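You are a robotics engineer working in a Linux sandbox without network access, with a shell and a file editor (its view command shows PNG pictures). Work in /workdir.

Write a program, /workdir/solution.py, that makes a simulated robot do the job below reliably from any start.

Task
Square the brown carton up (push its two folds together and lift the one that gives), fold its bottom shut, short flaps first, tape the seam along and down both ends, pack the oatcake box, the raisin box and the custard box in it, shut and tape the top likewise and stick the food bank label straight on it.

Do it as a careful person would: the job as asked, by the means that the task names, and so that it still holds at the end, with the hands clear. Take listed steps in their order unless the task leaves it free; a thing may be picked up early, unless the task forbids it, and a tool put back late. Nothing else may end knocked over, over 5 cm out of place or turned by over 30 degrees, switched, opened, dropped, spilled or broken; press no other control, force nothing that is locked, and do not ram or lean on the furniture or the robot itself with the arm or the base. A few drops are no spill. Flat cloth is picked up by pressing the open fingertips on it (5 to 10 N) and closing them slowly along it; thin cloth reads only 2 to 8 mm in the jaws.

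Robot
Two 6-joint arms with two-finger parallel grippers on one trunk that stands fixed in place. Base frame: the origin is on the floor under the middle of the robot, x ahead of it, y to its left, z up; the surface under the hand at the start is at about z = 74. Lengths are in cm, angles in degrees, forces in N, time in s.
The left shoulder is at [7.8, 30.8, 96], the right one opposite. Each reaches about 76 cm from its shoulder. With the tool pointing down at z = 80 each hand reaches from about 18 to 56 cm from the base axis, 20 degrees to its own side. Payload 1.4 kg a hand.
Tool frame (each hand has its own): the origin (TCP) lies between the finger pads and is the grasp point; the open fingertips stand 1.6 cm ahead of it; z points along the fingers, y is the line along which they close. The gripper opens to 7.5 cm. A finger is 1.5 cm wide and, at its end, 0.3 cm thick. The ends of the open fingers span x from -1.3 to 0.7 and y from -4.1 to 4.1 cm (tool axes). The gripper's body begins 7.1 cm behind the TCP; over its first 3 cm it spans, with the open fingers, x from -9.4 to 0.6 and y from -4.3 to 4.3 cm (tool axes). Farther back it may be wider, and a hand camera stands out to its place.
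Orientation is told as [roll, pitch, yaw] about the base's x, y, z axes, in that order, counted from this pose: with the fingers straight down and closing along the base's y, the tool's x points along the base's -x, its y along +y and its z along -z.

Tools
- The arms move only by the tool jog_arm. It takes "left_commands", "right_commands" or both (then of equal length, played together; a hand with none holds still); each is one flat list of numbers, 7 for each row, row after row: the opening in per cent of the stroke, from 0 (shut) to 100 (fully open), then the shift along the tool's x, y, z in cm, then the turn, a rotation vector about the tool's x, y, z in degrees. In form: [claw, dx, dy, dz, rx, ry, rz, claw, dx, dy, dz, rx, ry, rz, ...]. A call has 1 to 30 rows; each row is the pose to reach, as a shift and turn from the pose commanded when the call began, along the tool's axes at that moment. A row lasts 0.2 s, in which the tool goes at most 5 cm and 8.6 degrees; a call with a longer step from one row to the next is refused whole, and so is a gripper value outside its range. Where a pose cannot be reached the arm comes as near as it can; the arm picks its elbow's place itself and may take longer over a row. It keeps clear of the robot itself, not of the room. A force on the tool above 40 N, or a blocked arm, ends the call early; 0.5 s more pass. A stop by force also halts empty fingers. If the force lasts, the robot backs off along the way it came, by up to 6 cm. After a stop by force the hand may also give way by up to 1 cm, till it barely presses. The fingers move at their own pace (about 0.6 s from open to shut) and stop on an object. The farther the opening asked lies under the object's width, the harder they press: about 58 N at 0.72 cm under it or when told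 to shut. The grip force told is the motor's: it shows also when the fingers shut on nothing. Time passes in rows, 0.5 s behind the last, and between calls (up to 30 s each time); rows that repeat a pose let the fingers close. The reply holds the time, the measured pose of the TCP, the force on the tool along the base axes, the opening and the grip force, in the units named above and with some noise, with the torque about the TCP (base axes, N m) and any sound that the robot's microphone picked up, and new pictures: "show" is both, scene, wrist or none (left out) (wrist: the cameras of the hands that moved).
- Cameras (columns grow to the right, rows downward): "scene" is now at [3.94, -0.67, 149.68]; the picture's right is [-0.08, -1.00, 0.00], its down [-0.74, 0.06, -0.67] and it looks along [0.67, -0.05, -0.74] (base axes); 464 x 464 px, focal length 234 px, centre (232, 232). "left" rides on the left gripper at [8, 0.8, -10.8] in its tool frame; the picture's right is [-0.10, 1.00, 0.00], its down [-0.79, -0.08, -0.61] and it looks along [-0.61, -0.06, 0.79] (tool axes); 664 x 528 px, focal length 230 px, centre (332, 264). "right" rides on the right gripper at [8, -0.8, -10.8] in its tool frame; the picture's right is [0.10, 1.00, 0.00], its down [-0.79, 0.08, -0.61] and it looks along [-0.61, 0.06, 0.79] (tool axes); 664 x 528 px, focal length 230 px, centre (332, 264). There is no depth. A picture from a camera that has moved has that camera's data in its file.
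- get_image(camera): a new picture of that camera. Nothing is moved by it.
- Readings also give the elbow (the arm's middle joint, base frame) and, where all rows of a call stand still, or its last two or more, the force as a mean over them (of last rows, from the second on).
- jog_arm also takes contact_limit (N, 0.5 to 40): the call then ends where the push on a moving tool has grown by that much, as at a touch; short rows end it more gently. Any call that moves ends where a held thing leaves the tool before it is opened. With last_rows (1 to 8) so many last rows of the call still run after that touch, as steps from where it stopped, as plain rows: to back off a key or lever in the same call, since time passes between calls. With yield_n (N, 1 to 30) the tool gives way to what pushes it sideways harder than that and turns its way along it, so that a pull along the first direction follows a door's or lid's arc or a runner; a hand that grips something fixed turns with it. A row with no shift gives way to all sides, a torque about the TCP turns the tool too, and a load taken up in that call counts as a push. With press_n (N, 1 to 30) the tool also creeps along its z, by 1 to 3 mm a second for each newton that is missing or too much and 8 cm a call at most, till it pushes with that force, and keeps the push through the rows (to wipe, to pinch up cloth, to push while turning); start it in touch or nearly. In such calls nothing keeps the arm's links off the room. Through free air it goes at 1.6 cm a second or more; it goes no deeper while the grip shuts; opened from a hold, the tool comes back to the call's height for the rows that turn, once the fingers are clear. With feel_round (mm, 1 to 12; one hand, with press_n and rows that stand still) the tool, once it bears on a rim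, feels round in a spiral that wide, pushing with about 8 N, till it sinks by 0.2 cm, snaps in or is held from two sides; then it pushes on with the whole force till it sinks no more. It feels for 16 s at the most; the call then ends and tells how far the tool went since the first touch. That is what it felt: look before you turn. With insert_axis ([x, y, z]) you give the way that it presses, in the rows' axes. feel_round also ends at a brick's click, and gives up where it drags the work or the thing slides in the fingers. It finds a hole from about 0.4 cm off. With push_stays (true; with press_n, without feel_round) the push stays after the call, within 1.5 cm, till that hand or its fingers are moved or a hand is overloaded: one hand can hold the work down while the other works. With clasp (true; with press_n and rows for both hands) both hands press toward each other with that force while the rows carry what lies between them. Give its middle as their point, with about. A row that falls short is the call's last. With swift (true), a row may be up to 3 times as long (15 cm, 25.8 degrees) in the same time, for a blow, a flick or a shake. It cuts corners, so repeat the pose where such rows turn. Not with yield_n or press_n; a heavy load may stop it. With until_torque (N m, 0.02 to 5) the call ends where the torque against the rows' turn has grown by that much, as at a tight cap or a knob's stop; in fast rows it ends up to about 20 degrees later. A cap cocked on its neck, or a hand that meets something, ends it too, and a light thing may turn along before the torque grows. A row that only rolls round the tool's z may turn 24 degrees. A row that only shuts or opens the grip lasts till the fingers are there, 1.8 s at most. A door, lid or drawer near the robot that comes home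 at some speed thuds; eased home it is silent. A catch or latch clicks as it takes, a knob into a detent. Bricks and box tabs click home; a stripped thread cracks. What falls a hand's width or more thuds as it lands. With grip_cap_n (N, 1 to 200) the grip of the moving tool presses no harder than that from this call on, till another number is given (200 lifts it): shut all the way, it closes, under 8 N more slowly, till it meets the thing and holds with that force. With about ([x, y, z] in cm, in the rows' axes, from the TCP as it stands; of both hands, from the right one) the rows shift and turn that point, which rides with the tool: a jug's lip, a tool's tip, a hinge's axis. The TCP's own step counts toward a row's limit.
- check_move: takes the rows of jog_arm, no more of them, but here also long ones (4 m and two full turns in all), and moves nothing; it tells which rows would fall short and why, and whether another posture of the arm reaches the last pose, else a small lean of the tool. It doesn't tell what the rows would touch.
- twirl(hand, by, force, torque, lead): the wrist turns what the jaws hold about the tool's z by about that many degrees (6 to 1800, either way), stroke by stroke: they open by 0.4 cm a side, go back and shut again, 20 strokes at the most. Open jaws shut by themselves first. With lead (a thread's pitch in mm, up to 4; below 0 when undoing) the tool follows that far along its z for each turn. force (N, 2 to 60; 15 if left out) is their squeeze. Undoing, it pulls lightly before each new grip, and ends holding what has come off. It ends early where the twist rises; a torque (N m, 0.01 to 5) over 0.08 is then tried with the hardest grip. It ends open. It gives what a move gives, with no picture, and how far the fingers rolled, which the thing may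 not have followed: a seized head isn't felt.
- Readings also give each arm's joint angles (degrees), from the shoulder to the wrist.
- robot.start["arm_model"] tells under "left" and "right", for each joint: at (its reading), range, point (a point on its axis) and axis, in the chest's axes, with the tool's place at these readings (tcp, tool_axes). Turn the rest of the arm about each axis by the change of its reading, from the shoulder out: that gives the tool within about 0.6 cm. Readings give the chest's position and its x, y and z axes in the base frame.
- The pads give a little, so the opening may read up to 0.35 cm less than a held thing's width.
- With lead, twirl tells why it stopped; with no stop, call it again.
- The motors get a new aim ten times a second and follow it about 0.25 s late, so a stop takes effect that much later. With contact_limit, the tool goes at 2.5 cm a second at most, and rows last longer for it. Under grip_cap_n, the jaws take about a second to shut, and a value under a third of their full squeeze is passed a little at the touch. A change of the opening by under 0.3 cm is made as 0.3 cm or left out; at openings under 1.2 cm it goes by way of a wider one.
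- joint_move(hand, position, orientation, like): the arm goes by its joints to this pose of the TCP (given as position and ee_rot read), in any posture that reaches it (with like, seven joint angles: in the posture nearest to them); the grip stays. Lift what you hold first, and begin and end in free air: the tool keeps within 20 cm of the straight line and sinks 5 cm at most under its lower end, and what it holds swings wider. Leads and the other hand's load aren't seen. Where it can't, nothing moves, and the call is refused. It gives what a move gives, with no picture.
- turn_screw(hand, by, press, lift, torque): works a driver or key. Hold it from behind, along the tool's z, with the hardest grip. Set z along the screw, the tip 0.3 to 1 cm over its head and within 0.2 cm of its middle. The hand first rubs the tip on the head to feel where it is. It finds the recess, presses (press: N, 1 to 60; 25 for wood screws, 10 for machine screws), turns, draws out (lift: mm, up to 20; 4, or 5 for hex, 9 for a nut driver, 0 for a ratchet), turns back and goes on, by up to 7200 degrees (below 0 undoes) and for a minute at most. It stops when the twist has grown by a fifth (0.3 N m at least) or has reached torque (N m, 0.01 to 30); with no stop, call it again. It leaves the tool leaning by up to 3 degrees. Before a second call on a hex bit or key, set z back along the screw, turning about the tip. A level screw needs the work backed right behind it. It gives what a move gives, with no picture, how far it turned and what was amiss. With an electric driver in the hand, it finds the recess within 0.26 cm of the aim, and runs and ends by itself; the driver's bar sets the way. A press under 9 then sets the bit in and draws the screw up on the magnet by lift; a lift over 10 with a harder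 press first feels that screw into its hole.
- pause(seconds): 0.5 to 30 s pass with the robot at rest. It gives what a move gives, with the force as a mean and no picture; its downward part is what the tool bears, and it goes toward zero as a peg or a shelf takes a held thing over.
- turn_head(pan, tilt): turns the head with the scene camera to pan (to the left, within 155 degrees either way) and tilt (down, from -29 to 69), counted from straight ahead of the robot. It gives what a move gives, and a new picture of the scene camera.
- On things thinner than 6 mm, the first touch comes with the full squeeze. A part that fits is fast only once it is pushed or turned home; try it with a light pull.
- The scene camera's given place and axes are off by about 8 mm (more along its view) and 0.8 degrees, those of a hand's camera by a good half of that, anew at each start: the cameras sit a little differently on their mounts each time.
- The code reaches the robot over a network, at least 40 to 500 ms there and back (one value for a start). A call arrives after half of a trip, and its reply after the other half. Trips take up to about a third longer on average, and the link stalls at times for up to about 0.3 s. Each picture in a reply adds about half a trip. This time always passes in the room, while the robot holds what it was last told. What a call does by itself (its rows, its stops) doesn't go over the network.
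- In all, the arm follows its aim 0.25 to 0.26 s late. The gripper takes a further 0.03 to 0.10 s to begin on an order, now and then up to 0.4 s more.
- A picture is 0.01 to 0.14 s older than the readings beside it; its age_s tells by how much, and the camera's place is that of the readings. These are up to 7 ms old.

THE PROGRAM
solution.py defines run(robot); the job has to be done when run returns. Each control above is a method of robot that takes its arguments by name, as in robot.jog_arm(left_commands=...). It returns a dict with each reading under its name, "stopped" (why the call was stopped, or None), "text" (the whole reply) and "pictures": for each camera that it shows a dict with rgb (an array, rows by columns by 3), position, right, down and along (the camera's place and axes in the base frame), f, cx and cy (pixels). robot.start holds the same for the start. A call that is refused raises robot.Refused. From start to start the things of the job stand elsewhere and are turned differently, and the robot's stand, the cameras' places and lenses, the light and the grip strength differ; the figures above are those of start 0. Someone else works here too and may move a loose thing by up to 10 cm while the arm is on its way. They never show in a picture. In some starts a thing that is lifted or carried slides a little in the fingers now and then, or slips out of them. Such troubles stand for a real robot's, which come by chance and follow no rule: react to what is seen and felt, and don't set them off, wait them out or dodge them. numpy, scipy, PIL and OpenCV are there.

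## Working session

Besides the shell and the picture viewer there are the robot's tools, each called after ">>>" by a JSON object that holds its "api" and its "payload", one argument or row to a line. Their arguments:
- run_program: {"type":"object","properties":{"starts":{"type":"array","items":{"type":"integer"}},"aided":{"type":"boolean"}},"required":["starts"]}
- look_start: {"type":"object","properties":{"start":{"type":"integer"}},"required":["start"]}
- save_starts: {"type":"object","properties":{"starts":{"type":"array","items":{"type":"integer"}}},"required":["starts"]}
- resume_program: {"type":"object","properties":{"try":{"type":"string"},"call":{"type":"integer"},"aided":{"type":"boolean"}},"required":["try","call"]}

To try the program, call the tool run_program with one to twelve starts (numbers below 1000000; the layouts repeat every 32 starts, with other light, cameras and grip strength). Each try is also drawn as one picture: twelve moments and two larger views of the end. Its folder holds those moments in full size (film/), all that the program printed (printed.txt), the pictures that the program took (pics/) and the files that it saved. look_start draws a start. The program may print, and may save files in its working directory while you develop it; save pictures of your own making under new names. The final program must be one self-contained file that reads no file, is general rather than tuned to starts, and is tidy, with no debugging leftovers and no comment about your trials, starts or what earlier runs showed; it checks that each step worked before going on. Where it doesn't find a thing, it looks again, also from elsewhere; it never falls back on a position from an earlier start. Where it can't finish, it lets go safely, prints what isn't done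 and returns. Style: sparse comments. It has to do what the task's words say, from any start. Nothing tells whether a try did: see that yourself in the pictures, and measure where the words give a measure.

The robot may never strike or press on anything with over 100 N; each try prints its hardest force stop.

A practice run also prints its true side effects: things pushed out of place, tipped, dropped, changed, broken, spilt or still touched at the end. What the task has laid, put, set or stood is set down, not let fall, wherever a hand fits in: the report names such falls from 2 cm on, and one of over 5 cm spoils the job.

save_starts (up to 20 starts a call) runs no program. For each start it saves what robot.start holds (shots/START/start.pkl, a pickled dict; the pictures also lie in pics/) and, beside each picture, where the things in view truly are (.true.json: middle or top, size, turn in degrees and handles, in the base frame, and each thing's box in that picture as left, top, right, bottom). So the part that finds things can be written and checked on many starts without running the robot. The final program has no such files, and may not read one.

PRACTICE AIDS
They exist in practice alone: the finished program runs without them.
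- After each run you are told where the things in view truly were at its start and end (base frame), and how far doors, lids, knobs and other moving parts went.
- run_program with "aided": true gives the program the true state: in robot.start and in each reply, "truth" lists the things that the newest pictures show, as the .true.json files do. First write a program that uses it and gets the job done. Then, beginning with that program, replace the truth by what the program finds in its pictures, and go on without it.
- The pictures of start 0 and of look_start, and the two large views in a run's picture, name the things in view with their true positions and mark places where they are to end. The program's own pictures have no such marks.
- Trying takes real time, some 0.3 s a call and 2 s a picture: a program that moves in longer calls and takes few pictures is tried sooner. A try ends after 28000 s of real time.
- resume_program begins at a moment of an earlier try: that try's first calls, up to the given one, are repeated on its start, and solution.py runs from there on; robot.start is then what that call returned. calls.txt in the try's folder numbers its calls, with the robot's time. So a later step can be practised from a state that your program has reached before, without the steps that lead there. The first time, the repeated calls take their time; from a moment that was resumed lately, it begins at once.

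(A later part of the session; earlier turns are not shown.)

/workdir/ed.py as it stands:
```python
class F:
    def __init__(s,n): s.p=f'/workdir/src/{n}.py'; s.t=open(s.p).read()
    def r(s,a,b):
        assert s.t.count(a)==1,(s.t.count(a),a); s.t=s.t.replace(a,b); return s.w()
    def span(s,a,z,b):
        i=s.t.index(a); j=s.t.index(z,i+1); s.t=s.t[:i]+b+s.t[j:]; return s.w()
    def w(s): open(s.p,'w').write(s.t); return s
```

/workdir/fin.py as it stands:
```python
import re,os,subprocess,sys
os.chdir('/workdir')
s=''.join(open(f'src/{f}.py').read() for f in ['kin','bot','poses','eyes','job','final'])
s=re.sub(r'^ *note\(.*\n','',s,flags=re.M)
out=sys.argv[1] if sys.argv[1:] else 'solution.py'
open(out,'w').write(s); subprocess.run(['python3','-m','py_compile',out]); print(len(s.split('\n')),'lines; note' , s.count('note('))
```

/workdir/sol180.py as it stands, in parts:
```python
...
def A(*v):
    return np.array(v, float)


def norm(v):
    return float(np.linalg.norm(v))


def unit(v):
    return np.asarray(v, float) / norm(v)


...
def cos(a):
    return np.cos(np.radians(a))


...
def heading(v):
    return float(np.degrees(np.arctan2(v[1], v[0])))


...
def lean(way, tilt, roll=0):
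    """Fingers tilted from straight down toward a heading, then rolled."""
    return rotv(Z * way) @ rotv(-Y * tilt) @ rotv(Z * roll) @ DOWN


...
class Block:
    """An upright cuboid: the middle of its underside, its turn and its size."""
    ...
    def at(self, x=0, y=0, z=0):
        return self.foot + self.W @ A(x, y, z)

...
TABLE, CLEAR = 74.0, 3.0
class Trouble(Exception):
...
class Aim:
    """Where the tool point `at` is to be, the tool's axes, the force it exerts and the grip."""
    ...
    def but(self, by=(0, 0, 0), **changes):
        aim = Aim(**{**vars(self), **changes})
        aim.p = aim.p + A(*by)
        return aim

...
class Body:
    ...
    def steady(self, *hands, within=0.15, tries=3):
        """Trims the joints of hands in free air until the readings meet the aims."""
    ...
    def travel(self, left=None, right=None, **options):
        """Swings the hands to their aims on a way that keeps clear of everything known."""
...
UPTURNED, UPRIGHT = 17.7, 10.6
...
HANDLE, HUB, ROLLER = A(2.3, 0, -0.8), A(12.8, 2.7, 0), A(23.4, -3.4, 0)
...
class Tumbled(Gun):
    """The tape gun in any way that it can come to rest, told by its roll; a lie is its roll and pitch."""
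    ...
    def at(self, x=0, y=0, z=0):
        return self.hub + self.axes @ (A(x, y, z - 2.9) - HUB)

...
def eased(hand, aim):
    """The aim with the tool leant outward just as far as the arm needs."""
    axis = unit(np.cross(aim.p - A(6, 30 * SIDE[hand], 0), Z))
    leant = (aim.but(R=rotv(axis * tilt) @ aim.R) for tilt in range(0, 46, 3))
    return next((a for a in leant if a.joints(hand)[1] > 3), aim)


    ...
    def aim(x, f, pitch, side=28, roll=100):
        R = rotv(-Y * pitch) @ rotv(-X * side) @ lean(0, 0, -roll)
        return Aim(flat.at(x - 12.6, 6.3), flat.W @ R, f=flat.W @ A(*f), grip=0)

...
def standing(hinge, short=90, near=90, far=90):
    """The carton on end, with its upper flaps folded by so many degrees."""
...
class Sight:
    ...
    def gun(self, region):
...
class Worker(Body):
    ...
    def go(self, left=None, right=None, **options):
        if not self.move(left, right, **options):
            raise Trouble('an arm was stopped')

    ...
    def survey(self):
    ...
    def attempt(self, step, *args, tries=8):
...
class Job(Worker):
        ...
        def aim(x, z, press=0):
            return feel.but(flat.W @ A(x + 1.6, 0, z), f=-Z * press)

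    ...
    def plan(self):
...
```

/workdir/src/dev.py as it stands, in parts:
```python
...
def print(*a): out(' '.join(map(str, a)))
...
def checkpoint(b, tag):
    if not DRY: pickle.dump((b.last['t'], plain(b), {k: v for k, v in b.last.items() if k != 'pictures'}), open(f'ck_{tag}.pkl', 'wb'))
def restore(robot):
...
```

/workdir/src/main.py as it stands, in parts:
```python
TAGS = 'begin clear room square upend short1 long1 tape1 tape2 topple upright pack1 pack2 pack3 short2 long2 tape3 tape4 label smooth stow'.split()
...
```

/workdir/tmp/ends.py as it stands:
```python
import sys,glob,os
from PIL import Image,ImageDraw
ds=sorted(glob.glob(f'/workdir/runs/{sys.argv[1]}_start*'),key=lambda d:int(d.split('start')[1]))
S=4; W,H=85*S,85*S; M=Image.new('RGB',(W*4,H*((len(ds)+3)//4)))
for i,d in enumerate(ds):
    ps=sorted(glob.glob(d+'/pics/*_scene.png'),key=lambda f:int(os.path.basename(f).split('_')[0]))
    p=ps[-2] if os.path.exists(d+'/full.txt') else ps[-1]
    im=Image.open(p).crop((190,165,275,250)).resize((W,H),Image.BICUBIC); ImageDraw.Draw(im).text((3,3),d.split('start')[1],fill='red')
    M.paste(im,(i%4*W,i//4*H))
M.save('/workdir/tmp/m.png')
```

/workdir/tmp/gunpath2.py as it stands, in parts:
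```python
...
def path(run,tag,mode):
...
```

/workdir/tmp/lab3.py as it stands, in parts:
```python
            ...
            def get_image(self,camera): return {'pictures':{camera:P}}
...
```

View /workdir/tmp/m.png

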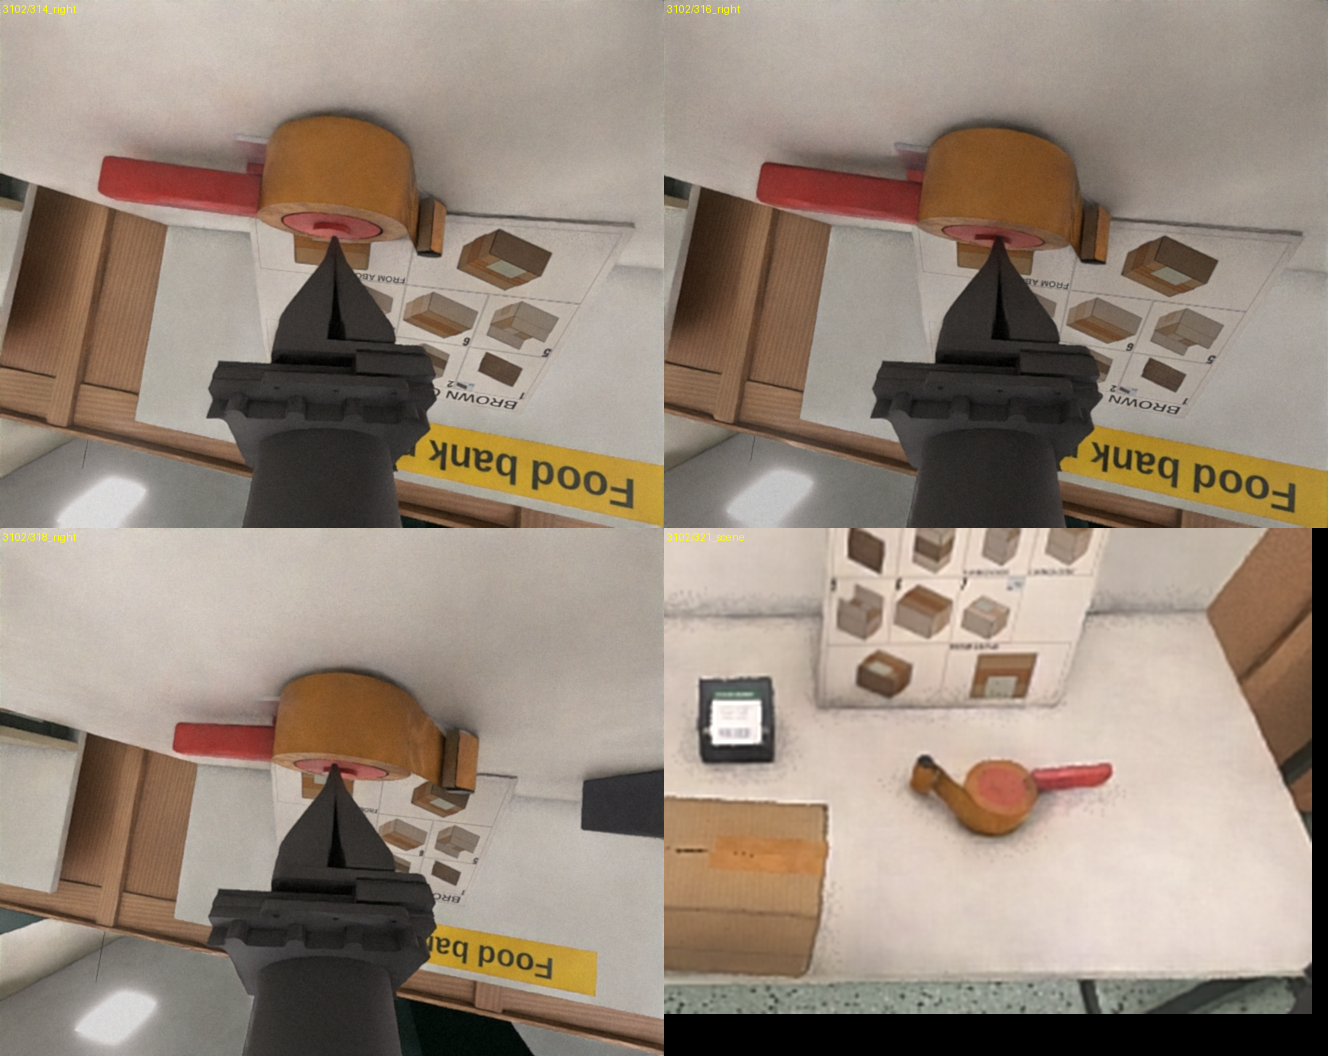

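```bash
cd /workdir && cat > tmp/e.py <<'E'
import sys; sys.path.insert(0,'/workdir')
from ed import F
p=F('poses')
p.r("def eased(hand, aim):","def eased(hand, aim, most=45):")
p.r("for tilt in range(0, 46, 3))","for tilt in range(0, most + 1, 3))")
j=F('job')
j.r('''    def swivel_gun(self, to):''','''    def draw_gun(self, gun):
        """Draws a gun that the jaws can't get at to a handy place, with the fingertips on its roll; False if it is there already."""
        way = A(max(self.edge + 18, 46), -42, TABLE) - gun.hub * (1, 1, 0) - Z * TABLE
        if norm(way) < 6:
            return False
        way *= min(1, 16 / norm(way))
        top = Aim(gun.hub + Z * (gun.hub[2] - TABLE) + unit(way), lean(heading(gun.hub - A(6, -30, 0)), 15), grip=0)
        top = eased('right', top, 60)
        end = top.but(way)
        self.travel(right=top.but(unit(way) * 2 + Z * 6))
        self.go(right=top.but(Z * 1.5))
        self.steady('right')
        self.go(right=[top, top.but(f=-Z * 8), end.but(f=unit(way) * 5 - Z * 8), end, end.but(Z * 6)], step=1)
        self.things['gun'] = Tumbled(gun.foot + way, gun.yaw, gun.lie)
        self.survey()
        return True

    def swivel_gun(self, to):''')
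j.r('''        if not share:
            raise Trouble('the tape gun is out of reach')
''','''        if not share:
            if self.draw_gun(Tumbled(gun.at(*HUB), gun.yaw, (0, 0))):
                return
            raise Trouble('the tape gun is out of reach')
''')
j.r('''        places = [Tumbled((x, y, TABLE), yaw + by, lie)''','''        if not any(room > -1 and aim.R[2, 2] < -cos(31) for aim, room in reach.items()) and self.draw_gun(gun):
            return
        places = [Tumbled((x, y, TABLE), yaw + by, lie)''')
j.r("way = A(max(self.edge + 18, 46), -42, TABLE) - gun.hub * (1, 1, 0) - Z * TABLE","way = A(max(self.edge + 18, 46), -42, gun.hub[2]) - gun.hub")
E
python3 tmp/e.py; cat > src/x10.py <<'E'
def run(robot):
    b = restore(robot)
    for a in b.arm.values(): a.grip = min(100, a.width / 0.075); a.aim.grip = a.grip
    b.gun_home = b.things['gun']; b.fallen = True; b.hinge = UPTURNED; b.limp = False
    b.form = standing(UPTURNED); b.things['carton'] = Block((41, 1, TABLE), 0, b.form.size)
    for tag, (_, f, *args) in list(zip(TAGS, b.plan()))[7:]:
        try: b.attempt(f, *args)
        except Trouble as e: print('TROUBLE', tag, e, b.last['t']); break
        checkpoint(b, tag)
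    robot.get_image(camera='scene'); robot.turn_head(pan=150, tilt=-20)
E
python3 mk.py 181_start3102@begin loud=fetch,taped x10
```

```text
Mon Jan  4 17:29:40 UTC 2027
resume 181_start3102 call ['2', '4.5', 's', 'turn_head'] 4.5
undefined: set()
```

>>> {"api": "resume_program", "payload": {
  "try": "180_start3102",
  "call": 262
}}

```text
start 3102: the program ran to its end; ended at 1705 s after 618 calls; force stops 0; side effects: none; picture: runs/183_start3102/film.png
truly, at the start (base frame, cm): brown carton middle [52.0, -12.5, 74.2], turned -90.0 degrees; oatcake box middle [40.5, 19.0, 76.0], turned -124.0 degrees; brown carton inside top [47.5, -12.5, 81.8], turned -90.0 degrees; raisin box middle [53.2, 8.1, 75.8], turned -132.0 degrees; custard box middle [68.5, 13.4, 76.1], turned 50.0 degrees; food bank label middle [74.0, 0.0, 81.5], turned -90.0 degrees; brown carton front bottom flap middle [43.1, -12.5, 74.2], turned to 0.0 degrees (shut 90.0, open 0.0); brown carton left bottom flap middle [43.5, -9.0, 74.8], turned to 0.0 degrees (shut 90.0, open 0.0); brown carton back bottom flap middle [43.1, -27.5, 75.1], turned to 0.0 degrees (shut 90.0, open 0.0); brown carton left wall middle [52.0, -9.0, 74.8], turned to 2.0 degrees (shut 90.0, open 0.0); brown carton back wall middle [52.0, -27.5, 75.1], turned to 178.0 degrees (shut 90.0, open 0.0); brown carton left top flap middle [60.5, -9.0, 74.8], turned to 0.0 degrees (shut 90.0, open 0.0); brown carton front top flap middle [60.9, -12.5, 74.2], turned to 0.0 degrees (shut 90.0, open 0.0); brown carton back top flap middle [60.9, -27.5, 75.1], turned to 0.0 degrees (shut 90.0, open 0.0)
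truly, at the end (base frame, cm): brown carton middle [48.6, 0.0, 79.2], turned -87.0 degrees; food bank label middle [44.1, -0.4, 84.5], turned -176.0 degrees
truly, parts that move: brown carton front bottom flap turns from 90 (shut) to 0 (open) degrees: 0 at the start, 0 to 90.4 on the way, 90 at the end; brown carton left bottom flap turns from 90 (shut) to 0 (open) degrees: 0 at the start, 0 to 93.8 on the way, 89.7 at the end; brown carton back bottom flap turns from 90 (shut) to 0 (open) degrees: 0 at the start, 0 to 90.4 on the way, 90 at the end; brown carton left wall turns from 90 (shut) to 0 (open) degrees: 2 at the start, 2 to 87.7 on the way, 87.6 at the end; brown carton back wall turns from 90 (shut) to 0 (open) degrees: 178 at the start, 92.3 to 178 on the way, 92.4 at the end; brown carton left top flap turns from 90 (shut) to 0 (open) degrees: 0 at the start, 0 to 96.9 on the way, 89.9 at the end; brown carton front top flap turns from 90 (shut) to 0 (open) degrees: 0 at the start, -1.5 to 90.3 on the way, 90.1 at the end; brown carton back top flap turns from 90 (shut) to 0 (open) degrees: 0 at the start, -2.4 to 90.4 on the way, 90.2 at the end
  ! t503 taken
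[fetch t525] (0, 0) [59.9 -41.4 74. ] 98.50 1.34 red tape gun [56. -52. 74.] 40 3.85 
[taped t675] 1.00 5.80 
[taped t851] 1.00 5.80 
[taped t1308] 1.00 6.60 
  ! t1416 heard: thud
  ! t1416 stopped in row 7 (right hand): the held thing left the tool; the commanded pose is now the measured one
tape_end: an arm was stopped
[fetch t1429] (90, 158) [37. -41.5 74. ] -106.00 1.27 red tape gun [56. -52. 74.] 65 3.75 
[fetch t1463] (0, 0) [50.1 -49.9 74. ] -139.00 1.40 red tape gun [50. -36. 74.] 55 3.14 
[taped t1597] 1.00 6.60
```

```bash
cd /workdir && python3 fin.py && cp -r src src_bak184 && (python3 -m pyflakes solution.py 2>&1 | head); grep -n "open(\|truth\|pickle\|__import__" solution.py; grep -n "#" solution.py | grep -v "# ------" | sed 's/.*#/#/'
```

```text
2186 lines; note 0
python3.13: No module named pyflakes
# Only a short flap comes near, and the label's free end yields to it.
# stiff card stays a little askew till the short flaps hold it
# makes up for a shove that fell short
# pressed on, the gun straightens
# a finger stands on the first box: edge that one aside
# a box that slipped may have landed inside
# deeper after a miss
```

>>> {"api": "run_program", "payload": {
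  "starts": [4096,4097,4098,4099,4100,4101,4102,4103,4104,4105,4106,4107]
}}

```text
start 4096: the program ran to its end; ended at 1275 s after 736 calls; force stops 0; side effects: none; picture: runs/184_start4096/film.png
truly, at the start (base frame, cm): brown carton middle [47.8, -18.0, 74.2], turned -92.0 degrees; oatcake box middle [40.4, 10.5, 76.0], turned 91.0 degrees; brown carton inside top [43.3, -17.8, 81.8], turned -92.0 degrees; raisin box middle [54.3, 11.2, 75.8], turned 98.0 degrees; custard box middle [52.3, -1.1, 76.1], turned 171.0 degrees; food bank label middle [76.2, -3.0, 81.5], turned -64.0 degrees; brown carton left bottom flap middle [39.4, -14.1, 74.8], turned to 0.0 degrees (shut 90.0, open 0.0); brown carton front bottom flap middle [38.9, -17.6, 74.2], turned to 0.0 degrees (shut 90.0, open 0.0); brown carton left wall middle [47.9, -14.4, 74.8], turned to 2.0 degrees (shut 90.0, open 0.0); brown carton back bottom flap middle [38.3, -32.6, 75.1], turned to 0.0 degrees (shut 90.0, open 0.0); brown carton back wall middle [47.2, -32.9, 75.1], turned to 178.0 degrees (shut 90.0, open 0.0); brown carton left top flap middle [56.4, -14.8, 74.8], turned to 0.0 degrees (shut 90.0, open 0.0); brown carton front top flap middle [56.7, -18.3, 74.2], turned to 0.0 degrees (shut 90.0, open 0.0); brown carton back top flap middle [56.1, -33.3, 75.1], turned to 0.0 degrees (shut 90.0, open 0.0)
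truly, at the end (base frame, cm): brown carton middle [49.0, -0.7, 79.2], turned -88.0 degrees; food bank label middle [44.2, -1.7, 84.5], turned -1.0 degrees
truly, parts that move: brown carton left bottom flap turns from 90 (shut) to 0 (open) degrees: 0 at the start, 0 to 160.4 on the way, 89.7 at the end; brown carton front bottom flap turns from 90 (shut) to 0 (open) degrees: 0 at the start, -2 to 90.5 on the way, 90 at the end; brown carton left wall turns from 90 (shut) to 0 (open) degrees: 2 at the start, 2 to 135 on the way, 88.1 at the end; brown carton back bottom flap turns from 90 (shut) to 0 (open) degrees: 0 at the start, -7.5 to 90.5 on the way, 90 at the end; brown carton back wall turns from 90 (shut) to 0 (open) degrees: 178 at the start, 45 to 178 on the way, 91.9 at the end; brown carton left top flap turns from 90 (shut) to 0 (open) degrees: 0 at the start, 0 to 97 on the way, 89.7 at the end; brown carton front top flap turns from 90 (shut) to 0 (open) degrees: 0 at the start, -1.7 to 90.3 on the way, 90 at the end; brown carton back top flap turns from 90 (shut) to 0 (open) degrees: 0 at the start, -2.2 to 90.3 on the way, 90 at the end
The carton is packed, taped and labelled.

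start 4097: the program ran to its end; ended at 1453 s after 790 calls; force stops 0; side effects: none; picture: runs/184_start4097/film.png
truly, at the start (base frame, cm): brown carton middle [52.0, -22.5, 74.2], turned -90.0 degrees; oatcake box middle [39.8, 3.3, 76.0], turned 114.0 degrees; brown carton inside top [47.5, -22.5, 81.8], turned -90.0 degrees; raisin box middle [51.0, 0.0, 75.8], turned -94.0 degrees; custard box middle [62.3, -0.7, 76.1], turned -52.0 degrees; food bank label middle [74.0, -10.0, 81.5], turned -90.0 degrees; brown carton front bottom flap middle [43.1, -22.5, 74.2], turned to 0.0 degrees (shut 90.0, open 0.0); brown carton left bottom flap middle [43.5, -19.0, 74.8], turned to 0.0 degrees (shut 90.0, open 0.0); brown carton back bottom flap middle [43.1, -37.5, 75.1], turned to 0.0 degrees (shut 90.0, open 0.0); brown carton left wall middle [52.0, -19.0, 74.8], turned to 2.0 degrees (shut 90.0, open 0.0); brown carton back wall middle [52.0, -37.5, 75.1], turned to 178.0 degrees (shut 90.0, open 0.0); brown carton left top flap middle [60.5, -19.0, 74.8], turned to 0.0 degrees (shut 90.0, open 0.0); brown carton front top flap middle [60.9, -22.5, 74.2], turned to 0.0 degrees (shut 90.0, open 0.0); brown carton back top flap middle [60.9, -37.5, 75.1], turned to 0.0 degrees (shut 90.0, open 0.0)
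truly, at the end (base frame, cm): brown carton middle [49.3, -0.7, 79.2], turned -91.0 degrees; food bank label middle [44.5, -0.5, 84.5], turned 1.0 degrees
truly, parts that move: brown carton front bottom flap turns from 90 (shut) to 0 (open) degrees: 0 at the start, -1.6 to 90.5 on the way, 90 at the end; brown carton left bottom flap turns from 90 (shut) to 0 (open) degrees: 0 at the start, 0 to 162.1 on the way, 89.7 at the end; brown carton back bottom flap turns from 90 (shut) to 0 (open) degrees: 0 at the start, -3.8 to 90.5 on the way, 90 at the end; brown carton left wall turns from 90 (shut) to 0 (open) degrees: 2 at the start, 2 to 135 on the way, 87.9 at the end; brown carton back wall turns from 90 (shut) to 0 (open) degrees: 178 at the start, 45 to 178 on the way, 92.1 at the end; brown carton left top flap turns from 90 (shut) to 0 (open) degrees: 0 at the start, 0 to 96.7 on the way, 90 at the end; brown carton front top flap turns from 90 (shut) to 0 (open) degrees: 0 at the start, -1.5 to 90.3 on the way, 90.3 at the end; brown carton back top flap turns from 90 (shut) to 0 (open) degrees: 0 at the start, -2.6 to 90.3 on the way, 90 at the end
tape_end: an arm was stopped
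The carton is packed, taped and labelled.

start 4098: the program ran to its end; ended at 1592 s after 835 calls; force stops 0; side effects: none; picture: runs/184_start4098/film.png
truly, at the start (base frame, cm): brown carton middle [37.0, -12.5, 74.2], turned -90.0 degrees; oatcake box middle [26.3, 6.2, 76.0], turned -99.0 degrees; brown carton inside top [32.5, -12.5, 81.8], turned -90.0 degrees; raisin box middle [37.3, 6.3, 75.8], turned 72.0 degrees; custard box middle [48.2, 11.4, 76.1], turned -106.0 degrees; food bank label middle [59.0, 0.0, 81.5], turned -90.0 degrees; brown carton left bottom flap middle [28.5, -9.0, 74.8], turned to 0.0 degrees (shut 90.0, open 0.0); brown carton front bottom flap middle [28.1, -12.5, 74.2], turned to 0.0 degrees (shut 90.0, open 0.0); brown carton left wall middle [37.0, -9.0, 74.8], turned to 2.0 degrees (shut 90.0, open 0.0); brown carton back bottom flap middle [28.1, -27.5, 75.1], turned to 0.0 degrees (shut 90.0, open 0.0); brown carton back wall middle [37.0, -27.5, 75.1], turned to 178.0 degrees (shut 90.0, open 0.0); brown carton left top flap middle [45.5, -9.0, 74.8], turned to 0.0 degrees (shut 90.0, open 0.0); brown carton front top flap middle [45.9, -12.5, 74.2], turned to 0.0 degrees (shut 90.0, open 0.0); brown carton back top flap middle [45.9, -27.5, 75.1], turned to 0.0 degrees (shut 90.0, open 0.0); label feeder middle [61.6, 0.0, 77.7], turned -90.0 degrees; red tape gun middle [43.4, -49.6, 76.9], turned 10.0 degrees
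truly, at the end (base frame, cm): brown carton middle [46.8, -1.1, 79.2], turned -91.0 degrees; food bank label middle [41.9, -1.0, 84.5], turned 3.0 degrees; red tape gun middle [43.3, -49.8, 76.9], turned 10.0 degrees
truly, parts that move: brown carton left bottom flap turns from 90 (shut) to 0 (open) degrees: 0 at the start, 0 to 163.4 on the way, 89.7 at the end; brown carton front bottom flap turns from 90 (shut) to 0 (open) degrees: 0 at the start, -3.2 to 90.6 on the way, 90 at the end; brown carton left wall turns from 90 (shut) to 0 (open) degrees: 2 at the start, 2 to 135 on the way, 87.9 at the end; brown carton back bottom flap turns from 90 (shut) to 0 (open) degrees: 0 at the start, -4.9 to 90.4 on the way, 90 at the end; brown carton back wall turns from 90 (shut) to 0 (open) degrees: 178 at the start, 45 to 178 on the way, 92.1 at the end; brown carton left top flap turns from 90 (shut) to 0 (open) degrees: 0 at the start, -1.5 to 96.8 on the way, 89.7 at the end; brown carton front top flap turns from 90 (shut) to 0 (open) degrees: 0 at the start, -1.6 to 90.4 on the way, 90 at the end; brown carton back top flap turns from 90 (shut) to 0 (open) degrees: 0 at the start, -3 to 90.3 on the way, 89.9 at the end
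tape_end: an arm was stopped on its way
tape_end: an arm was stopped on its way
The carton is packed, taped and labelled.

start 4099: the program ran to its end; ended at 1302 s after 742 calls; force stops 0; side effects: none; picture: runs/184_start4099/film.png
truly, at the start (base frame, cm): brown carton middle [47.0, -7.5, 74.2], turned -90.0 degrees; oatcake box middle [34.4, 17.0, 76.0], turned 64.0 degrees; brown carton inside top [42.5, -7.5, 81.8], turned -90.0 degrees; raisin box middle [47.7, 17.2, 75.8], turned 85.0 degrees; custard box middle [58.7, 15.9, 76.1], turned -134.0 degrees; food bank label middle [69.0, 5.0, 81.5], turned -90.0 degrees; brown carton left bottom flap middle [38.5, -4.0, 74.8], turned to 0.0 degrees (shut 90.0, open 0.0); brown carton front bottom flap middle [38.1, -7.5, 74.2], turned to 0.0 degrees (shut 90.0, open 0.0); brown carton back bottom flap middle [38.1, -22.5, 75.1], turned to 0.0 degrees (shut 90.0, open 0.0); brown carton left wall middle [47.0, -4.0, 74.8], turned to 2.0 degrees (shut 90.0, open 0.0); brown carton back wall middle [47.0, -22.5, 75.1], turned to 178.0 degrees (shut 90.0, open 0.0); brown carton left top flap middle [55.5, -4.0, 74.8], turned to 0.0 degrees (shut 90.0, open 0.0); brown carton front top flap middle [55.9, -7.5, 74.2], turned to 0.0 degrees (shut 90.0, open 0.0); brown carton back top flap middle [55.9, -22.5, 75.1], turned to 0.0 degrees (shut 90.0, open 0.0)
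truly, at the end (base frame, cm): brown carton middle [46.7, 0.1, 79.2], turned -83.0 degrees; food bank label middle [42.0, -1.7, 84.6], turned -171.0 degrees
truly, parts that move: brown carton left bottom flap turns from 90 (shut) to 0 (open) degrees: 0 at the start, -8.1 to 157.7 on the way, 89.6 at the end; brown carton front bottom flap turns from 90 (shut) to 0 (open) degrees: 0 at the start, -1.8 to 90.4 on the way, 89.9 at the end; brown carton back bottom flap turns from 90 (shut) to 0 (open) degrees: 0 at the start, -8 to 90.5 on the way, 89.9 at the end; brown carton left wall turns from 90 (shut) to 0 (open) degrees: 2 at the start, 2 to 135 on the way, 87.5 at the end; brown carton back wall turns from 90 (shut) to 0 (open) degrees: 178 at the start, 45 to 178 on the way, 92.6 at the end; brown carton left top flap turns from 90 (shut) to 0 (open) degrees: 0 at the start, -9.9 to 97 on the way, 89.7 at the end; brown carton front top flap turns from 90 (shut) to 0 (open) degrees: 0 at the start, -0.9 to 90.3 on the way, 90.1 at the end; brown carton back top flap turns from 90 (shut) to 0 (open) degrees: 0 at the start, -12.5 to 90.3 on the way, 89.7 at the end
square_up: the carton does not stay open
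The carton is packed, taped and labelled.

start 4100: the program ran to its end; ended at 1452 s after 717 calls; force stops 0; side effects: none; picture: runs/184_start4100/film.png
truly, at the start (base frame, cm): brown carton middle [41.4, -18.0, 74.2], turned -84.0 degrees; oatcake box middle [39.7, 10.4, 76.0], turned -120.0 degrees; brown carton inside top [36.9, -18.4, 81.8], turned -84.0 degrees; raisin box middle [51.1, 4.8, 75.8], turned 99.0 degrees; custard box middle [63.1, 7.4, 76.1], turned -34.0 degrees; food bank label middle [70.2, -11.2, 81.5], turned -64.0 degrees; brown carton left bottom flap middle [32.6, -15.3, 74.8], turned to 0.0 degrees (shut 90.0, open 0.0); brown carton front bottom flap middle [32.5, -18.9, 74.2], turned to 0.0 degrees (shut 90.0, open 0.0); brown carton left wall middle [41.0, -14.5, 74.8], turned to 2.0 degrees (shut 90.0, open 0.0); brown carton back bottom flap middle [34.0, -33.8, 75.1], turned to 0.0 degrees (shut 90.0, open 0.0); brown carton left top flap middle [49.5, -13.7, 74.8], turned to 0.0 degrees (shut 90.0, open 0.0); brown carton back wall middle [42.8, -32.9, 75.1], turned to 178.0 degrees (shut 90.0, open 0.0); brown carton front top flap middle [50.2, -17.1, 74.2], turned to 0.0 degrees (shut 90.0, open 0.0); brown carton back top flap middle [51.6, -32.1, 75.1], turned to 0.0 degrees (shut 90.0, open 0.0)
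truly, at the end (base frame, cm): brown carton middle [47.3, -0.9, 79.2], turned -92.0 degrees; food bank label middle [43.0, -0.5, 84.5], turned -2.0 degrees
truly, parts that move: brown carton left bottom flap turns from 90 (shut) to 0 (open) degrees: 0 at the start, 0 to 165 on the way, 89.7 at the end; brown carton front bottom flap turns from 90 (shut) to 0 (open) degrees: 0 at the start, -2.6 to 90.5 on the way, 90 at the end; brown carton left wall turns from 90 (shut) to 0 (open) degrees: 2 at the start, 2 to 135 on the way, 87.4 at the end; brown carton back bottom flap turns from 90 (shut) to 0 (open) degrees: 0 at the start, -4.2 to 90.5 on the way, 90 at the end; brown carton left top flap turns from 90 (shut) to 0 (open) degrees: 0 at the start, 0 to 96.8 on the way, 90 at the end; brown carton back wall turns from 90 (shut) to 0 (open) degrees: 178 at the start, 45 to 178 on the way, 92.6 at the end; brown carton front top flap turns from 90 (shut) to 0 (open) degrees: 0 at the start, -1.5 to 90.3 on the way, 90.3 at the end; brown carton back top flap turns from 90 (shut) to 0 (open) degrees: 0 at the start, -3.2 to 90.3 on the way, 90.1 at the end
pack: the raisin box has moved
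The carton is packed, taped and labelled.

start 4101: the program ran to its end; ended at 1255 s after 717 calls; force stops 0; side effects: none; picture: runs/184_start4101/film.png
truly, at the start (base frame, cm): brown carton middle [47.4, -6.6, 74.2], turned -93.0 degrees; oatcake box middle [38.2, 20.4, 76.0], turned -72.0 degrees; brown carton inside top [42.9, -6.4, 81.8], turned -93.0 degrees; raisin box middle [48.5, 13.3, 75.8], turned -81.0 degrees; custard box middle [50.9, 29.0, 76.1], turned -108.0 degrees; food bank label middle [61.1, 10.3, 81.5], turned -124.0 degrees; brown carton front bottom flap middle [38.5, -6.2, 74.2], turned to 0.0 degrees (shut 90.0, open 0.0); brown carton left bottom flap middle [39.1, -2.7, 74.8], turned to 0.0 degrees (shut 90.0, open 0.0); brown carton back bottom flap middle [37.7, -21.1, 75.1], turned to 0.0 degrees (shut 90.0, open 0.0); brown carton left wall middle [47.6, -3.1, 74.8], turned to 2.0 degrees (shut 90.0, open 0.0); brown carton back wall middle [46.6, -21.6, 75.1], turned to 178.0 degrees (shut 90.0, open 0.0); brown carton left top flap middle [56.1, -3.6, 74.8], turned to 0.0 degrees (shut 90.0, open 0.0); brown carton front top flap middle [56.3, -7.1, 74.2], turned to 0.0 degrees (shut 90.0, open 0.0); label feeder middle [63.3, 8.8, 77.7], turned -124.0 degrees; brown carton back top flap middle [55.5, -22.1, 75.1], turned to 0.0 degrees (shut 90.0, open 0.0)
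truly, at the end (base frame, cm): brown carton middle [46.6, 0.1, 79.2], turned -86.0 degrees; food bank label middle [41.8, -0.2, 84.6], turned -173.0 degrees
truly, parts that move: brown carton front bottom flap turns from 90 (shut) to 0 (open) degrees: 0 at the start, -2.2 to 90.4 on the way, 89.8 at the end; brown carton left bottom flap turns from 90 (shut) to 0 (open) degrees: 0 at the start, 0 to 158.7 on the way, 89.7 at the end; brown carton back bottom flap turns from 90 (shut) to 0 (open) degrees: 0 at the start, -1.7 to 90.4 on the way, 89.8 at the end; brown carton left wall turns from 90 (shut) to 0 (open) degrees: 2 at the start, 2 to 135 on the way, 87.5 at the end; brown carton back wall turns from 90 (shut) to 0 (open) degrees: 178 at the start, 45 to 178 on the way, 92.5 at the end; brown carton left top flap turns from 90 (shut) to 0 (open) degrees: 0 at the start, 0 to 97 on the way, 89.8 at the end; brown carton front top flap turns from 90 (shut) to 0 (open) degrees: 0 at the start, -1.2 to 90.3 on the way, 90.1 at the end; brown carton back top flap turns from 90 (shut) to 0 (open) degrees: 0 at the start, -0.8 to 90.3 on the way, 89.7 at the end
clear_table: the raisin box has moved
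The carton is packed, taped and labelled.

start 4102: the program ran to its end; ended at 1271 s after 765 calls; force stops 0; side effects: none; picture: runs/184_start4102/film.png
truly, at the start (base frame, cm): brown carton middle [47.0, -2.5, 74.2], turned -90.0 degrees; oatcake box middle [35.4, 25.5, 76.0], turned -80.0 degrees; brown carton inside top [42.5, -2.5, 81.8], turned -90.0 degrees; raisin box middle [46.4, 18.4, 75.8], turned 4.0 degrees; custard box middle [53.7, 29.6, 76.1], turned -5.0 degrees; food bank label middle [69.0, 10.0, 81.5], turned -90.0 degrees; brown carton back bottom flap middle [38.1, -17.5, 75.1], turned to 0.0 degrees (shut 90.0, open 0.0); brown carton front bottom flap middle [38.1, -2.5, 74.2], turned to 0.0 degrees (shut 90.0, open 0.0); brown carton left bottom flap middle [38.5, 1.0, 74.8], turned to 0.0 degrees (shut 90.0, open 0.0); brown carton back wall middle [47.0, -17.5, 75.1], turned to 178.0 degrees (shut 90.0, open 0.0); brown carton left wall middle [47.0, 1.0, 74.8], turned to 2.0 degrees (shut 90.0, open 0.0); brown carton back top flap middle [55.9, -17.5, 75.1], turned to 0.0 degrees (shut 90.0, open 0.0); brown carton front top flap middle [55.9, -2.5, 74.2], turned to 0.0 degrees (shut 90.0, open 0.0); brown carton left top flap middle [55.5, 1.0, 74.8], turned to 0.0 degrees (shut 90.0, open 0.0); red tape gun middle [53.4, -39.6, 76.9], turned 10.0 degrees; label feeder middle [71.6, 10.0, 77.7], turned -90.0 degrees
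truly, at the end (base frame, cm): food bank label middle [41.2, 2.4, 84.5], turned -178.0 degrees
truly, parts that move: brown carton back bottom flap turns from 90 (shut) to 0 (open) degrees: 0 at the start, -9.4 to 90.5 on the way, 90 at the end; brown carton front bottom flap turns from 90 (shut) to 0 (open) degrees: 0 at the start, -1.9 to 90.5 on the way, 90 at the end; brown carton left bottom flap turns from 90 (shut) to 0 (open) degrees: 0 at the start, 0 to 159.3 on the way, 89.7 at the end; brown carton back wall turns from 90 (shut) to 0 (open) degrees: 178 at the start, 45 to 178 on the way, 92.6 at the end; brown carton left wall turns from 90 (shut) to 0 (open) degrees: 2 at the start, 2 to 135 on the way, 87.4 at the end; brown carton back top flap turns from 90 (shut) to 0 (open) degrees: 0 at the start, -4.8 to 90.4 on the way, 90.1 at the end; brown carton front top flap turns from 90 (shut) to 0 (open) degrees: 0 at the start, -2 to 90.4 on the way, 90.3 at the end; brown carton left top flap turns from 90 (shut) to 0 (open) degrees: 0 at the start, 0 to 96.7 on the way, 90 at the end
The carton is packed, taped and labelled.

start 4103: the program ran to its end; ended at 1243 s after 712 calls; force stops 0; side effects: none; picture: runs/184_start4103/film.png
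truly, at the start (base frame, cm): brown carton middle [43.9, -6.9, 74.2], turned -69.0 degrees; oatcake box middle [40.3, 14.2, 76.0], turned -96.0 degrees; brown carton inside top [39.8, -8.5, 81.8], turned -69.0 degrees; raisin box middle [49.7, 12.5, 75.8], turned -80.0 degrees; custard box middle [57.1, 25.8, 76.1], turned -90.0 degrees; food bank label middle [71.8, 12.7, 81.5], turned -94.0 degrees; brown carton left bottom flap middle [34.7, -6.6, 74.8], turned to 0.0 degrees (shut 90.0, open 0.0); brown carton front bottom flap middle [35.6, -10.0, 74.2], turned to 0.0 degrees (shut 90.0, open 0.0); brown carton left wall middle [42.7, -3.6, 74.8], turned to 2.0 degrees (shut 90.0, open 0.0); brown carton back bottom flap middle [40.9, -24.1, 75.1], turned to 0.0 degrees (shut 90.0, open 0.0); brown carton back wall middle [49.2, -20.9, 75.1], turned to 178.0 degrees (shut 90.0, open 0.0); brown carton left top flap middle [50.6, -0.6, 74.8], turned to 0.0 degrees (shut 90.0, open 0.0); brown carton front top flap middle [52.2, -3.8, 74.2], turned to 0.0 degrees (shut 90.0, open 0.0); brown carton back top flap middle [57.5, -17.8, 75.1], turned to 0.0 degrees (shut 90.0, open 0.0)
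truly, at the end (base frame, cm): food bank label middle [44.4, -0.7, 84.5], turned -178.0 degrees
truly, parts that move: brown carton left bottom flap turns from 90 (shut) to 0 (open) degrees: 0 at the start, 0 to 159.2 on the way, 89.7 at the end; brown carton front bottom flap turns from 90 (shut) to 0 (open) degrees: 0 at the start, -3 to 90.5 on the way, 90 at the end; brown carton left wall turns from 90 (shut) to 0 (open) degrees: 2 at the start, 2 to 135 on the way, 87.4 at the end; brown carton back bottom flap turns from 90 (shut) to 0 (open) degrees: 0 at the start, -9.3 to 90.5 on the way, 90 at the end; brown carton back wall turns from 90 (shut) to 0 (open) degrees: 178 at the start, 45 to 178 on the way, 92.6 at the end; brown carton left top flap turns from 90 (shut) to 0 (open) degrees: 0 at the start, 0 to 96.7 on the way, 90 at the end; brown carton front top flap turns from 90 (shut) to 0 (open) degrees: 0 at the start, -1.5 to 90.3 on the way, 90.3 at the end; brown carton back top flap turns from 90 (shut) to 0 (open) degrees: 0 at the start, -7.5 to 90.3 on the way, 90.1 at the end
The carton is packed, taped and labelled.

start 4104: the program ran to its end; ended at 1352 s after 746 calls; force stops 0; side effects: none; picture: runs/184_start4104/film.png
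truly, at the start (base frame, cm): brown carton middle [38.0, -4.2, 74.2], turned -60.0 degrees; oatcake box middle [31.1, 27.0, 76.0], turned -86.0 degrees; brown carton inside top [34.1, -6.5, 81.8], turned -60.0 degrees; raisin box middle [40.3, 18.1, 75.8], turned -109.0 degrees; custard box middle [51.5, 26.7, 76.1], turned 120.0 degrees; food bank label middle [60.9, 8.3, 81.5], turned -76.0 degrees; brown carton left bottom flap middle [28.9, -5.5, 74.8], turned to 0.0 degrees (shut 90.0, open 0.0); brown carton front bottom flap middle [30.3, -8.7, 74.2], turned to 0.0 degrees (shut 90.0, open 0.0); brown carton left wall middle [36.2, -1.2, 74.8], turned to 2.0 degrees (shut 90.0, open 0.0); brown carton left top flap middle [43.5, 3.1, 74.8], turned to 0.0 degrees (shut 90.0, open 0.0); brown carton front top flap middle [45.6, 0.3, 74.2], turned to 0.0 degrees (shut 90.0, open 0.0); brown carton back bottom flap middle [37.9, -21.6, 75.1], turned to 0.0 degrees (shut 90.0, open 0.0); brown carton back wall middle [45.6, -17.1, 75.1], turned to 178.0 degrees (shut 90.0, open 0.0); brown carton back top flap middle [53.2, -12.6, 75.1], turned to 0.0 degrees (shut 90.0, open 0.0); label feeder middle [63.5, 9.0, 77.7], turned -76.0 degrees; red tape gun middle [42.3, -37.7, 76.9], turned 11.0 degrees
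truly, at the end (base frame, cm): brown carton middle [46.8, -1.1, 79.2], turned -91.0 degrees; food bank label middle [42.0, -0.9, 84.7], turned 3.0 degrees; red tape gun middle [41.8, -37.8, 76.9], turned 11.0 degrees
truly, parts that move: brown carton left bottom flap turns from 90 (shut) to 0 (open) degrees: 0 at the start, 0 to 161.7 on the way, 89.7 at the end; brown carton front bottom flap turns from 90 (shut) to 0 (open) degrees: 0 at the start, -1.6 to 90.5 on the way, 90 at the end; brown carton left wall turns from 90 (shut) to 0 (open) degrees: 2 at the start, 2 to 135 on the way, 87.5 at the end; brown carton left top flap turns from 90 (shut) to 0 (open) degrees: 0 at the start, 0 to 97 on the way, 89.7 at the end; brown carton front top flap turns from 90 (shut) to 0 (open) degrees: 0 at the start, -0.9 to 90.3 on the way, 90 at the end; brown carton back bottom flap turns from 90 (shut) to 0 (open) degrees: 0 at the start, -5.8 to 90.4 on the way, 90 at the end; brown carton back wall turns from 90 (shut) to 0 (open) degrees: 178 at the start, 45 to 178 on the way, 92.5 at the end; brown carton back top flap turns from 90 (shut) to 0 (open) degrees: 0 at the start, -3.7 to 90.3 on the way, 88.7 at the end
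The carton is packed, taped and labelled.

start 4105: the program ran to its end; ended at 1501 s after 713 calls; force stops 0; side effects: none; picture: runs/184_start4105/film.png
truly, at the start (base frame, cm): brown carton middle [45.9, -16.8, 74.2], turned -54.0 degrees; oatcake box middle [30.3, 14.3, 76.0], turned -58.0 degrees; brown carton inside top [42.3, -19.4, 81.8], turned -54.0 degrees; raisin box middle [44.6, 18.2, 75.8], turned -12.0 degrees; custard box middle [52.9, 5.4, 76.1], turned 50.0 degrees; food bank label middle [66.7, 3.3, 81.5], turned -73.0 degrees; brown carton left bottom flap middle [37.0, -19.0, 74.8], turned to 0.0 degrees (shut 90.0, open 0.0); brown carton front bottom flap middle [38.8, -22.0, 74.2], turned to 0.0 degrees (shut 90.0, open 0.0); brown carton left wall middle [43.9, -13.9, 74.8], turned to 2.0 degrees (shut 90.0, open 0.0); brown carton left top flap middle [50.7, -8.9, 74.8], turned to 0.0 degrees (shut 90.0, open 0.0); brown carton back bottom flap middle [47.6, -34.1, 75.1], turned to 0.0 degrees (shut 90.0, open 0.0); brown carton front top flap middle [53.1, -11.5, 74.2], turned to 0.0 degrees (shut 90.0, open 0.0); brown carton back wall middle [54.8, -28.9, 75.1], turned to 178.0 degrees (shut 90.0, open 0.0); brown carton back top flap middle [62.0, -23.6, 75.1], turned to 0.0 degrees (shut 90.0, open 0.0)
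truly, at the end (base frame, cm): brown carton middle [47.0, -1.1, 79.2], turned -91.0 degrees; food bank label middle [43.0, -2.0, 84.5], turned -2.0 degrees
truly, parts that move: brown carton left bottom flap turns from 90 (shut) to 0 (open) degrees: 0 at the start, 0 to 161.4 on the way, 89.7 at the end; brown carton front bottom flap turns from 90 (shut) to 0 (open) degrees: 0 at the start, -2.9 to 90.5 on the way, 90 at the end; brown carton left wall turns from 90 (shut) to 0 (open) degrees: 2 at the start, 2 to 135 on the way, 87.5 at the end; brown carton left top flap turns from 90 (shut) to 0 (open) degrees: 0 at the start, -1.5 to 96.8 on the way, 89.7 at the end; brown carton back bottom flap turns from 90 (shut) to 0 (open) degrees: 0 at the start, -6 to 90.5 on the way, 90 at the end; brown carton front top flap turns from 90 (shut) to 0 (open) degrees: 0 at the start, -1.5 to 90.3 on the way, 90 at the end; brown carton back wall turns from 90 (shut) to 0 (open) degrees: 178 at the start, 45 to 178 on the way, 92.5 at the end; brown carton back top flap turns from 90 (shut) to 0 (open) degrees: 0 at the start, -7.6 to 90.3 on the way, 90 at the end
clear_table: an arm was stopped
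clear_table: the oatcake box has moved
stand_up: the carton has moved
The carton is packed, taped and labelled.

start 4106: the program ran to its end; ended at 1285 s after 692 calls; force stops 0; side effects: none; picture: runs/184_start4106/film.png
truly, at the start (base frame, cm): brown carton middle [40.7, -6.7, 74.2], turned -90.0 degrees; oatcake box middle [32.1, 23.4, 76.0], turned 75.0 degrees; brown carton inside top [36.2, -6.7, 81.8], turned -90.0 degrees; raisin box middle [49.0, 11.6, 75.8], turned -51.0 degrees; custard box middle [62.6, 16.8, 76.1], turned 4.0 degrees; food bank label middle [64.0, 5.0, 81.5], turned -90.0 degrees; brown carton front bottom flap middle [31.8, -6.7, 74.2], turned to 0.0 degrees (shut 90.0, open 0.0); brown carton left bottom flap middle [32.2, -3.2, 74.8], turned to 0.0 degrees (shut 90.0, open 0.0); brown carton left wall middle [40.7, -3.2, 74.8], turned to 2.0 degrees (shut 90.0, open 0.0); brown carton back bottom flap middle [31.7, -21.7, 75.1], turned to 0.0 degrees (shut 90.0, open 0.0); brown carton back wall middle [40.6, -21.7, 75.1], turned to 178.0 degrees (shut 90.0, open 0.0); brown carton left top flap middle [49.2, -3.2, 74.8], turned to 0.0 degrees (shut 90.0, open 0.0); brown carton front top flap middle [49.5, -6.7, 74.2], turned to 0.0 degrees (shut 90.0, open 0.0); brown carton back top flap middle [49.5, -21.7, 75.1], turned to 0.0 degrees (shut 90.0, open 0.0); label feeder middle [66.6, 5.0, 77.7], turned -90.0 degrees; red tape gun middle [48.4, -44.6, 76.9], turned 10.0 degrees
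truly, at the end (base frame, cm): brown carton middle [46.7, -0.8, 79.2], turned -91.0 degrees; food bank label middle [42.1, -1.2, 84.6], turned -178.0 degrees; red tape gun middle [47.9, -44.8, 76.9], turned 11.0 degrees
truly, parts that move: brown carton front bottom flap turns from 90 (shut) to 0 (open) degrees: 0 at the start, -2.2 to 90.5 on the way, 90 at the end; brown carton left bottom flap turns from 90 (shut) to 0 (open) degrees: 0 at the start, 0 to 161.3 on the way, 89.7 at the end; brown carton left wall turns from 90 (shut) to 0 (open) degrees: 2 at the start, 2 to 135 on the way, 87.7 at the end; brown carton back bottom flap turns from 90 (shut) to 0 (open) degrees: 0 at the start, -3.4 to 90.4 on the way, 90 at the end; brown carton back wall turns from 90 (shut) to 0 (open) degrees: 178 at the start, 45 to 178 on the way, 92.3 at the end; brown carton left top flap turns from 90 (shut) to 0 (open) degrees: 0 at the start, 0 to 96.9 on the way, 89.7 at the end; brown carton front top flap turns from 90 (shut) to 0 (open) degrees: 0 at the start, -1.2 to 90.3 on the way, 90 at the end; brown carton back top flap turns from 90 (shut) to 0 (open) degrees: 0 at the start, -2.5 to 90.3 on the way, 88.7 at the end
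The carton is packed, taped and labelled.

start 4107: the program ran to its end; ended at 1413 s after 707 calls; force stops 0; side effects: none; picture: runs/184_start4107/film.png
truly, at the start (base frame, cm): brown carton middle [45.6, -14.8, 74.2], turned -91.0 degrees; oatcake box middle [36.1, 19.6, 76.0], turned -100.0 degrees; brown carton inside top [41.1, -14.7, 81.8], turned -91.0 degrees; raisin box middle [49.0, 6.6, 75.8], turned 25.0 degrees; custard box middle [47.8, 21.0, 76.1], turned -47.0 degrees; food bank label middle [70.5, 0.0, 81.5], turned -110.0 degrees; brown carton left bottom flap middle [37.1, -11.1, 74.8], turned to 0.0 degrees (shut 90.0, open 0.0); brown carton front bottom flap middle [36.7, -14.6, 74.2], turned to 0.0 degrees (shut 90.0, open 0.0); brown carton left wall middle [45.6, -11.3, 74.8], turned to 2.0 degrees (shut 90.0, open 0.0); brown carton back bottom flap middle [36.4, -29.6, 75.1], turned to 0.0 degrees (shut 90.0, open 0.0); brown carton back wall middle [45.3, -29.8, 75.1], turned to 178.0 degrees (shut 90.0, open 0.0); brown carton left top flap middle [54.1, -11.4, 74.8], turned to 0.0 degrees (shut 90.0, open 0.0); brown carton front top flap middle [54.4, -14.9, 74.2], turned to 0.0 degrees (shut 90.0, open 0.0); brown carton back top flap middle [54.2, -29.9, 75.1], turned to 0.0 degrees (shut 90.0, open 0.0)
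truly, at the end (base frame, cm): food bank label middle [42.6, -0.3, 84.5], turned -173.0 degrees; red tape gun middle [48.5, -52.3, 76.9], turned 8.0 degrees
truly, parts that move: brown carton left bottom flap turns from 90 (shut) to 0 (open) degrees: 0 at the start, 0 to 159.9 on the way, 89.7 at the end; brown carton front bottom flap turns from 90 (shut) to 0 (open) degrees: 0 at the start, -1.9 to 90.8 on the way, 90 at the end; brown carton left wall turns from 90 (shut) to 0 (open) degrees: 2 at the start, 2 to 135 on the way, 88.8 at the end; brown carton back bottom flap turns from 90 (shut) to 0 (open) degrees: 0 at the start, -4.1 to 90.7 on the way, 90 at the end; brown carton back wall turns from 90 (shut) to 0 (open) degrees: 178 at the start, 45 to 178 on the way, 91.2 at the end; brown carton left top flap turns from 90 (shut) to 0 (open) degrees: 0 at the start, 0 to 96.8 on the way, 89.7 at the end; brown carton front top flap turns from 90 (shut) to 0 (open) degrees: 0 at the start, -0.9 to 90.4 on the way, 90 at the end; brown carton back top flap turns from 90 (shut) to 0 (open) degrees: 0 at the start, -2.3 to 90.3 on the way, 89.8 at the end
The carton is packed, taped and labelled.
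```

```bash
cd /workdir && python3 tmp/ends.py 184
```

```text
(no output)
```

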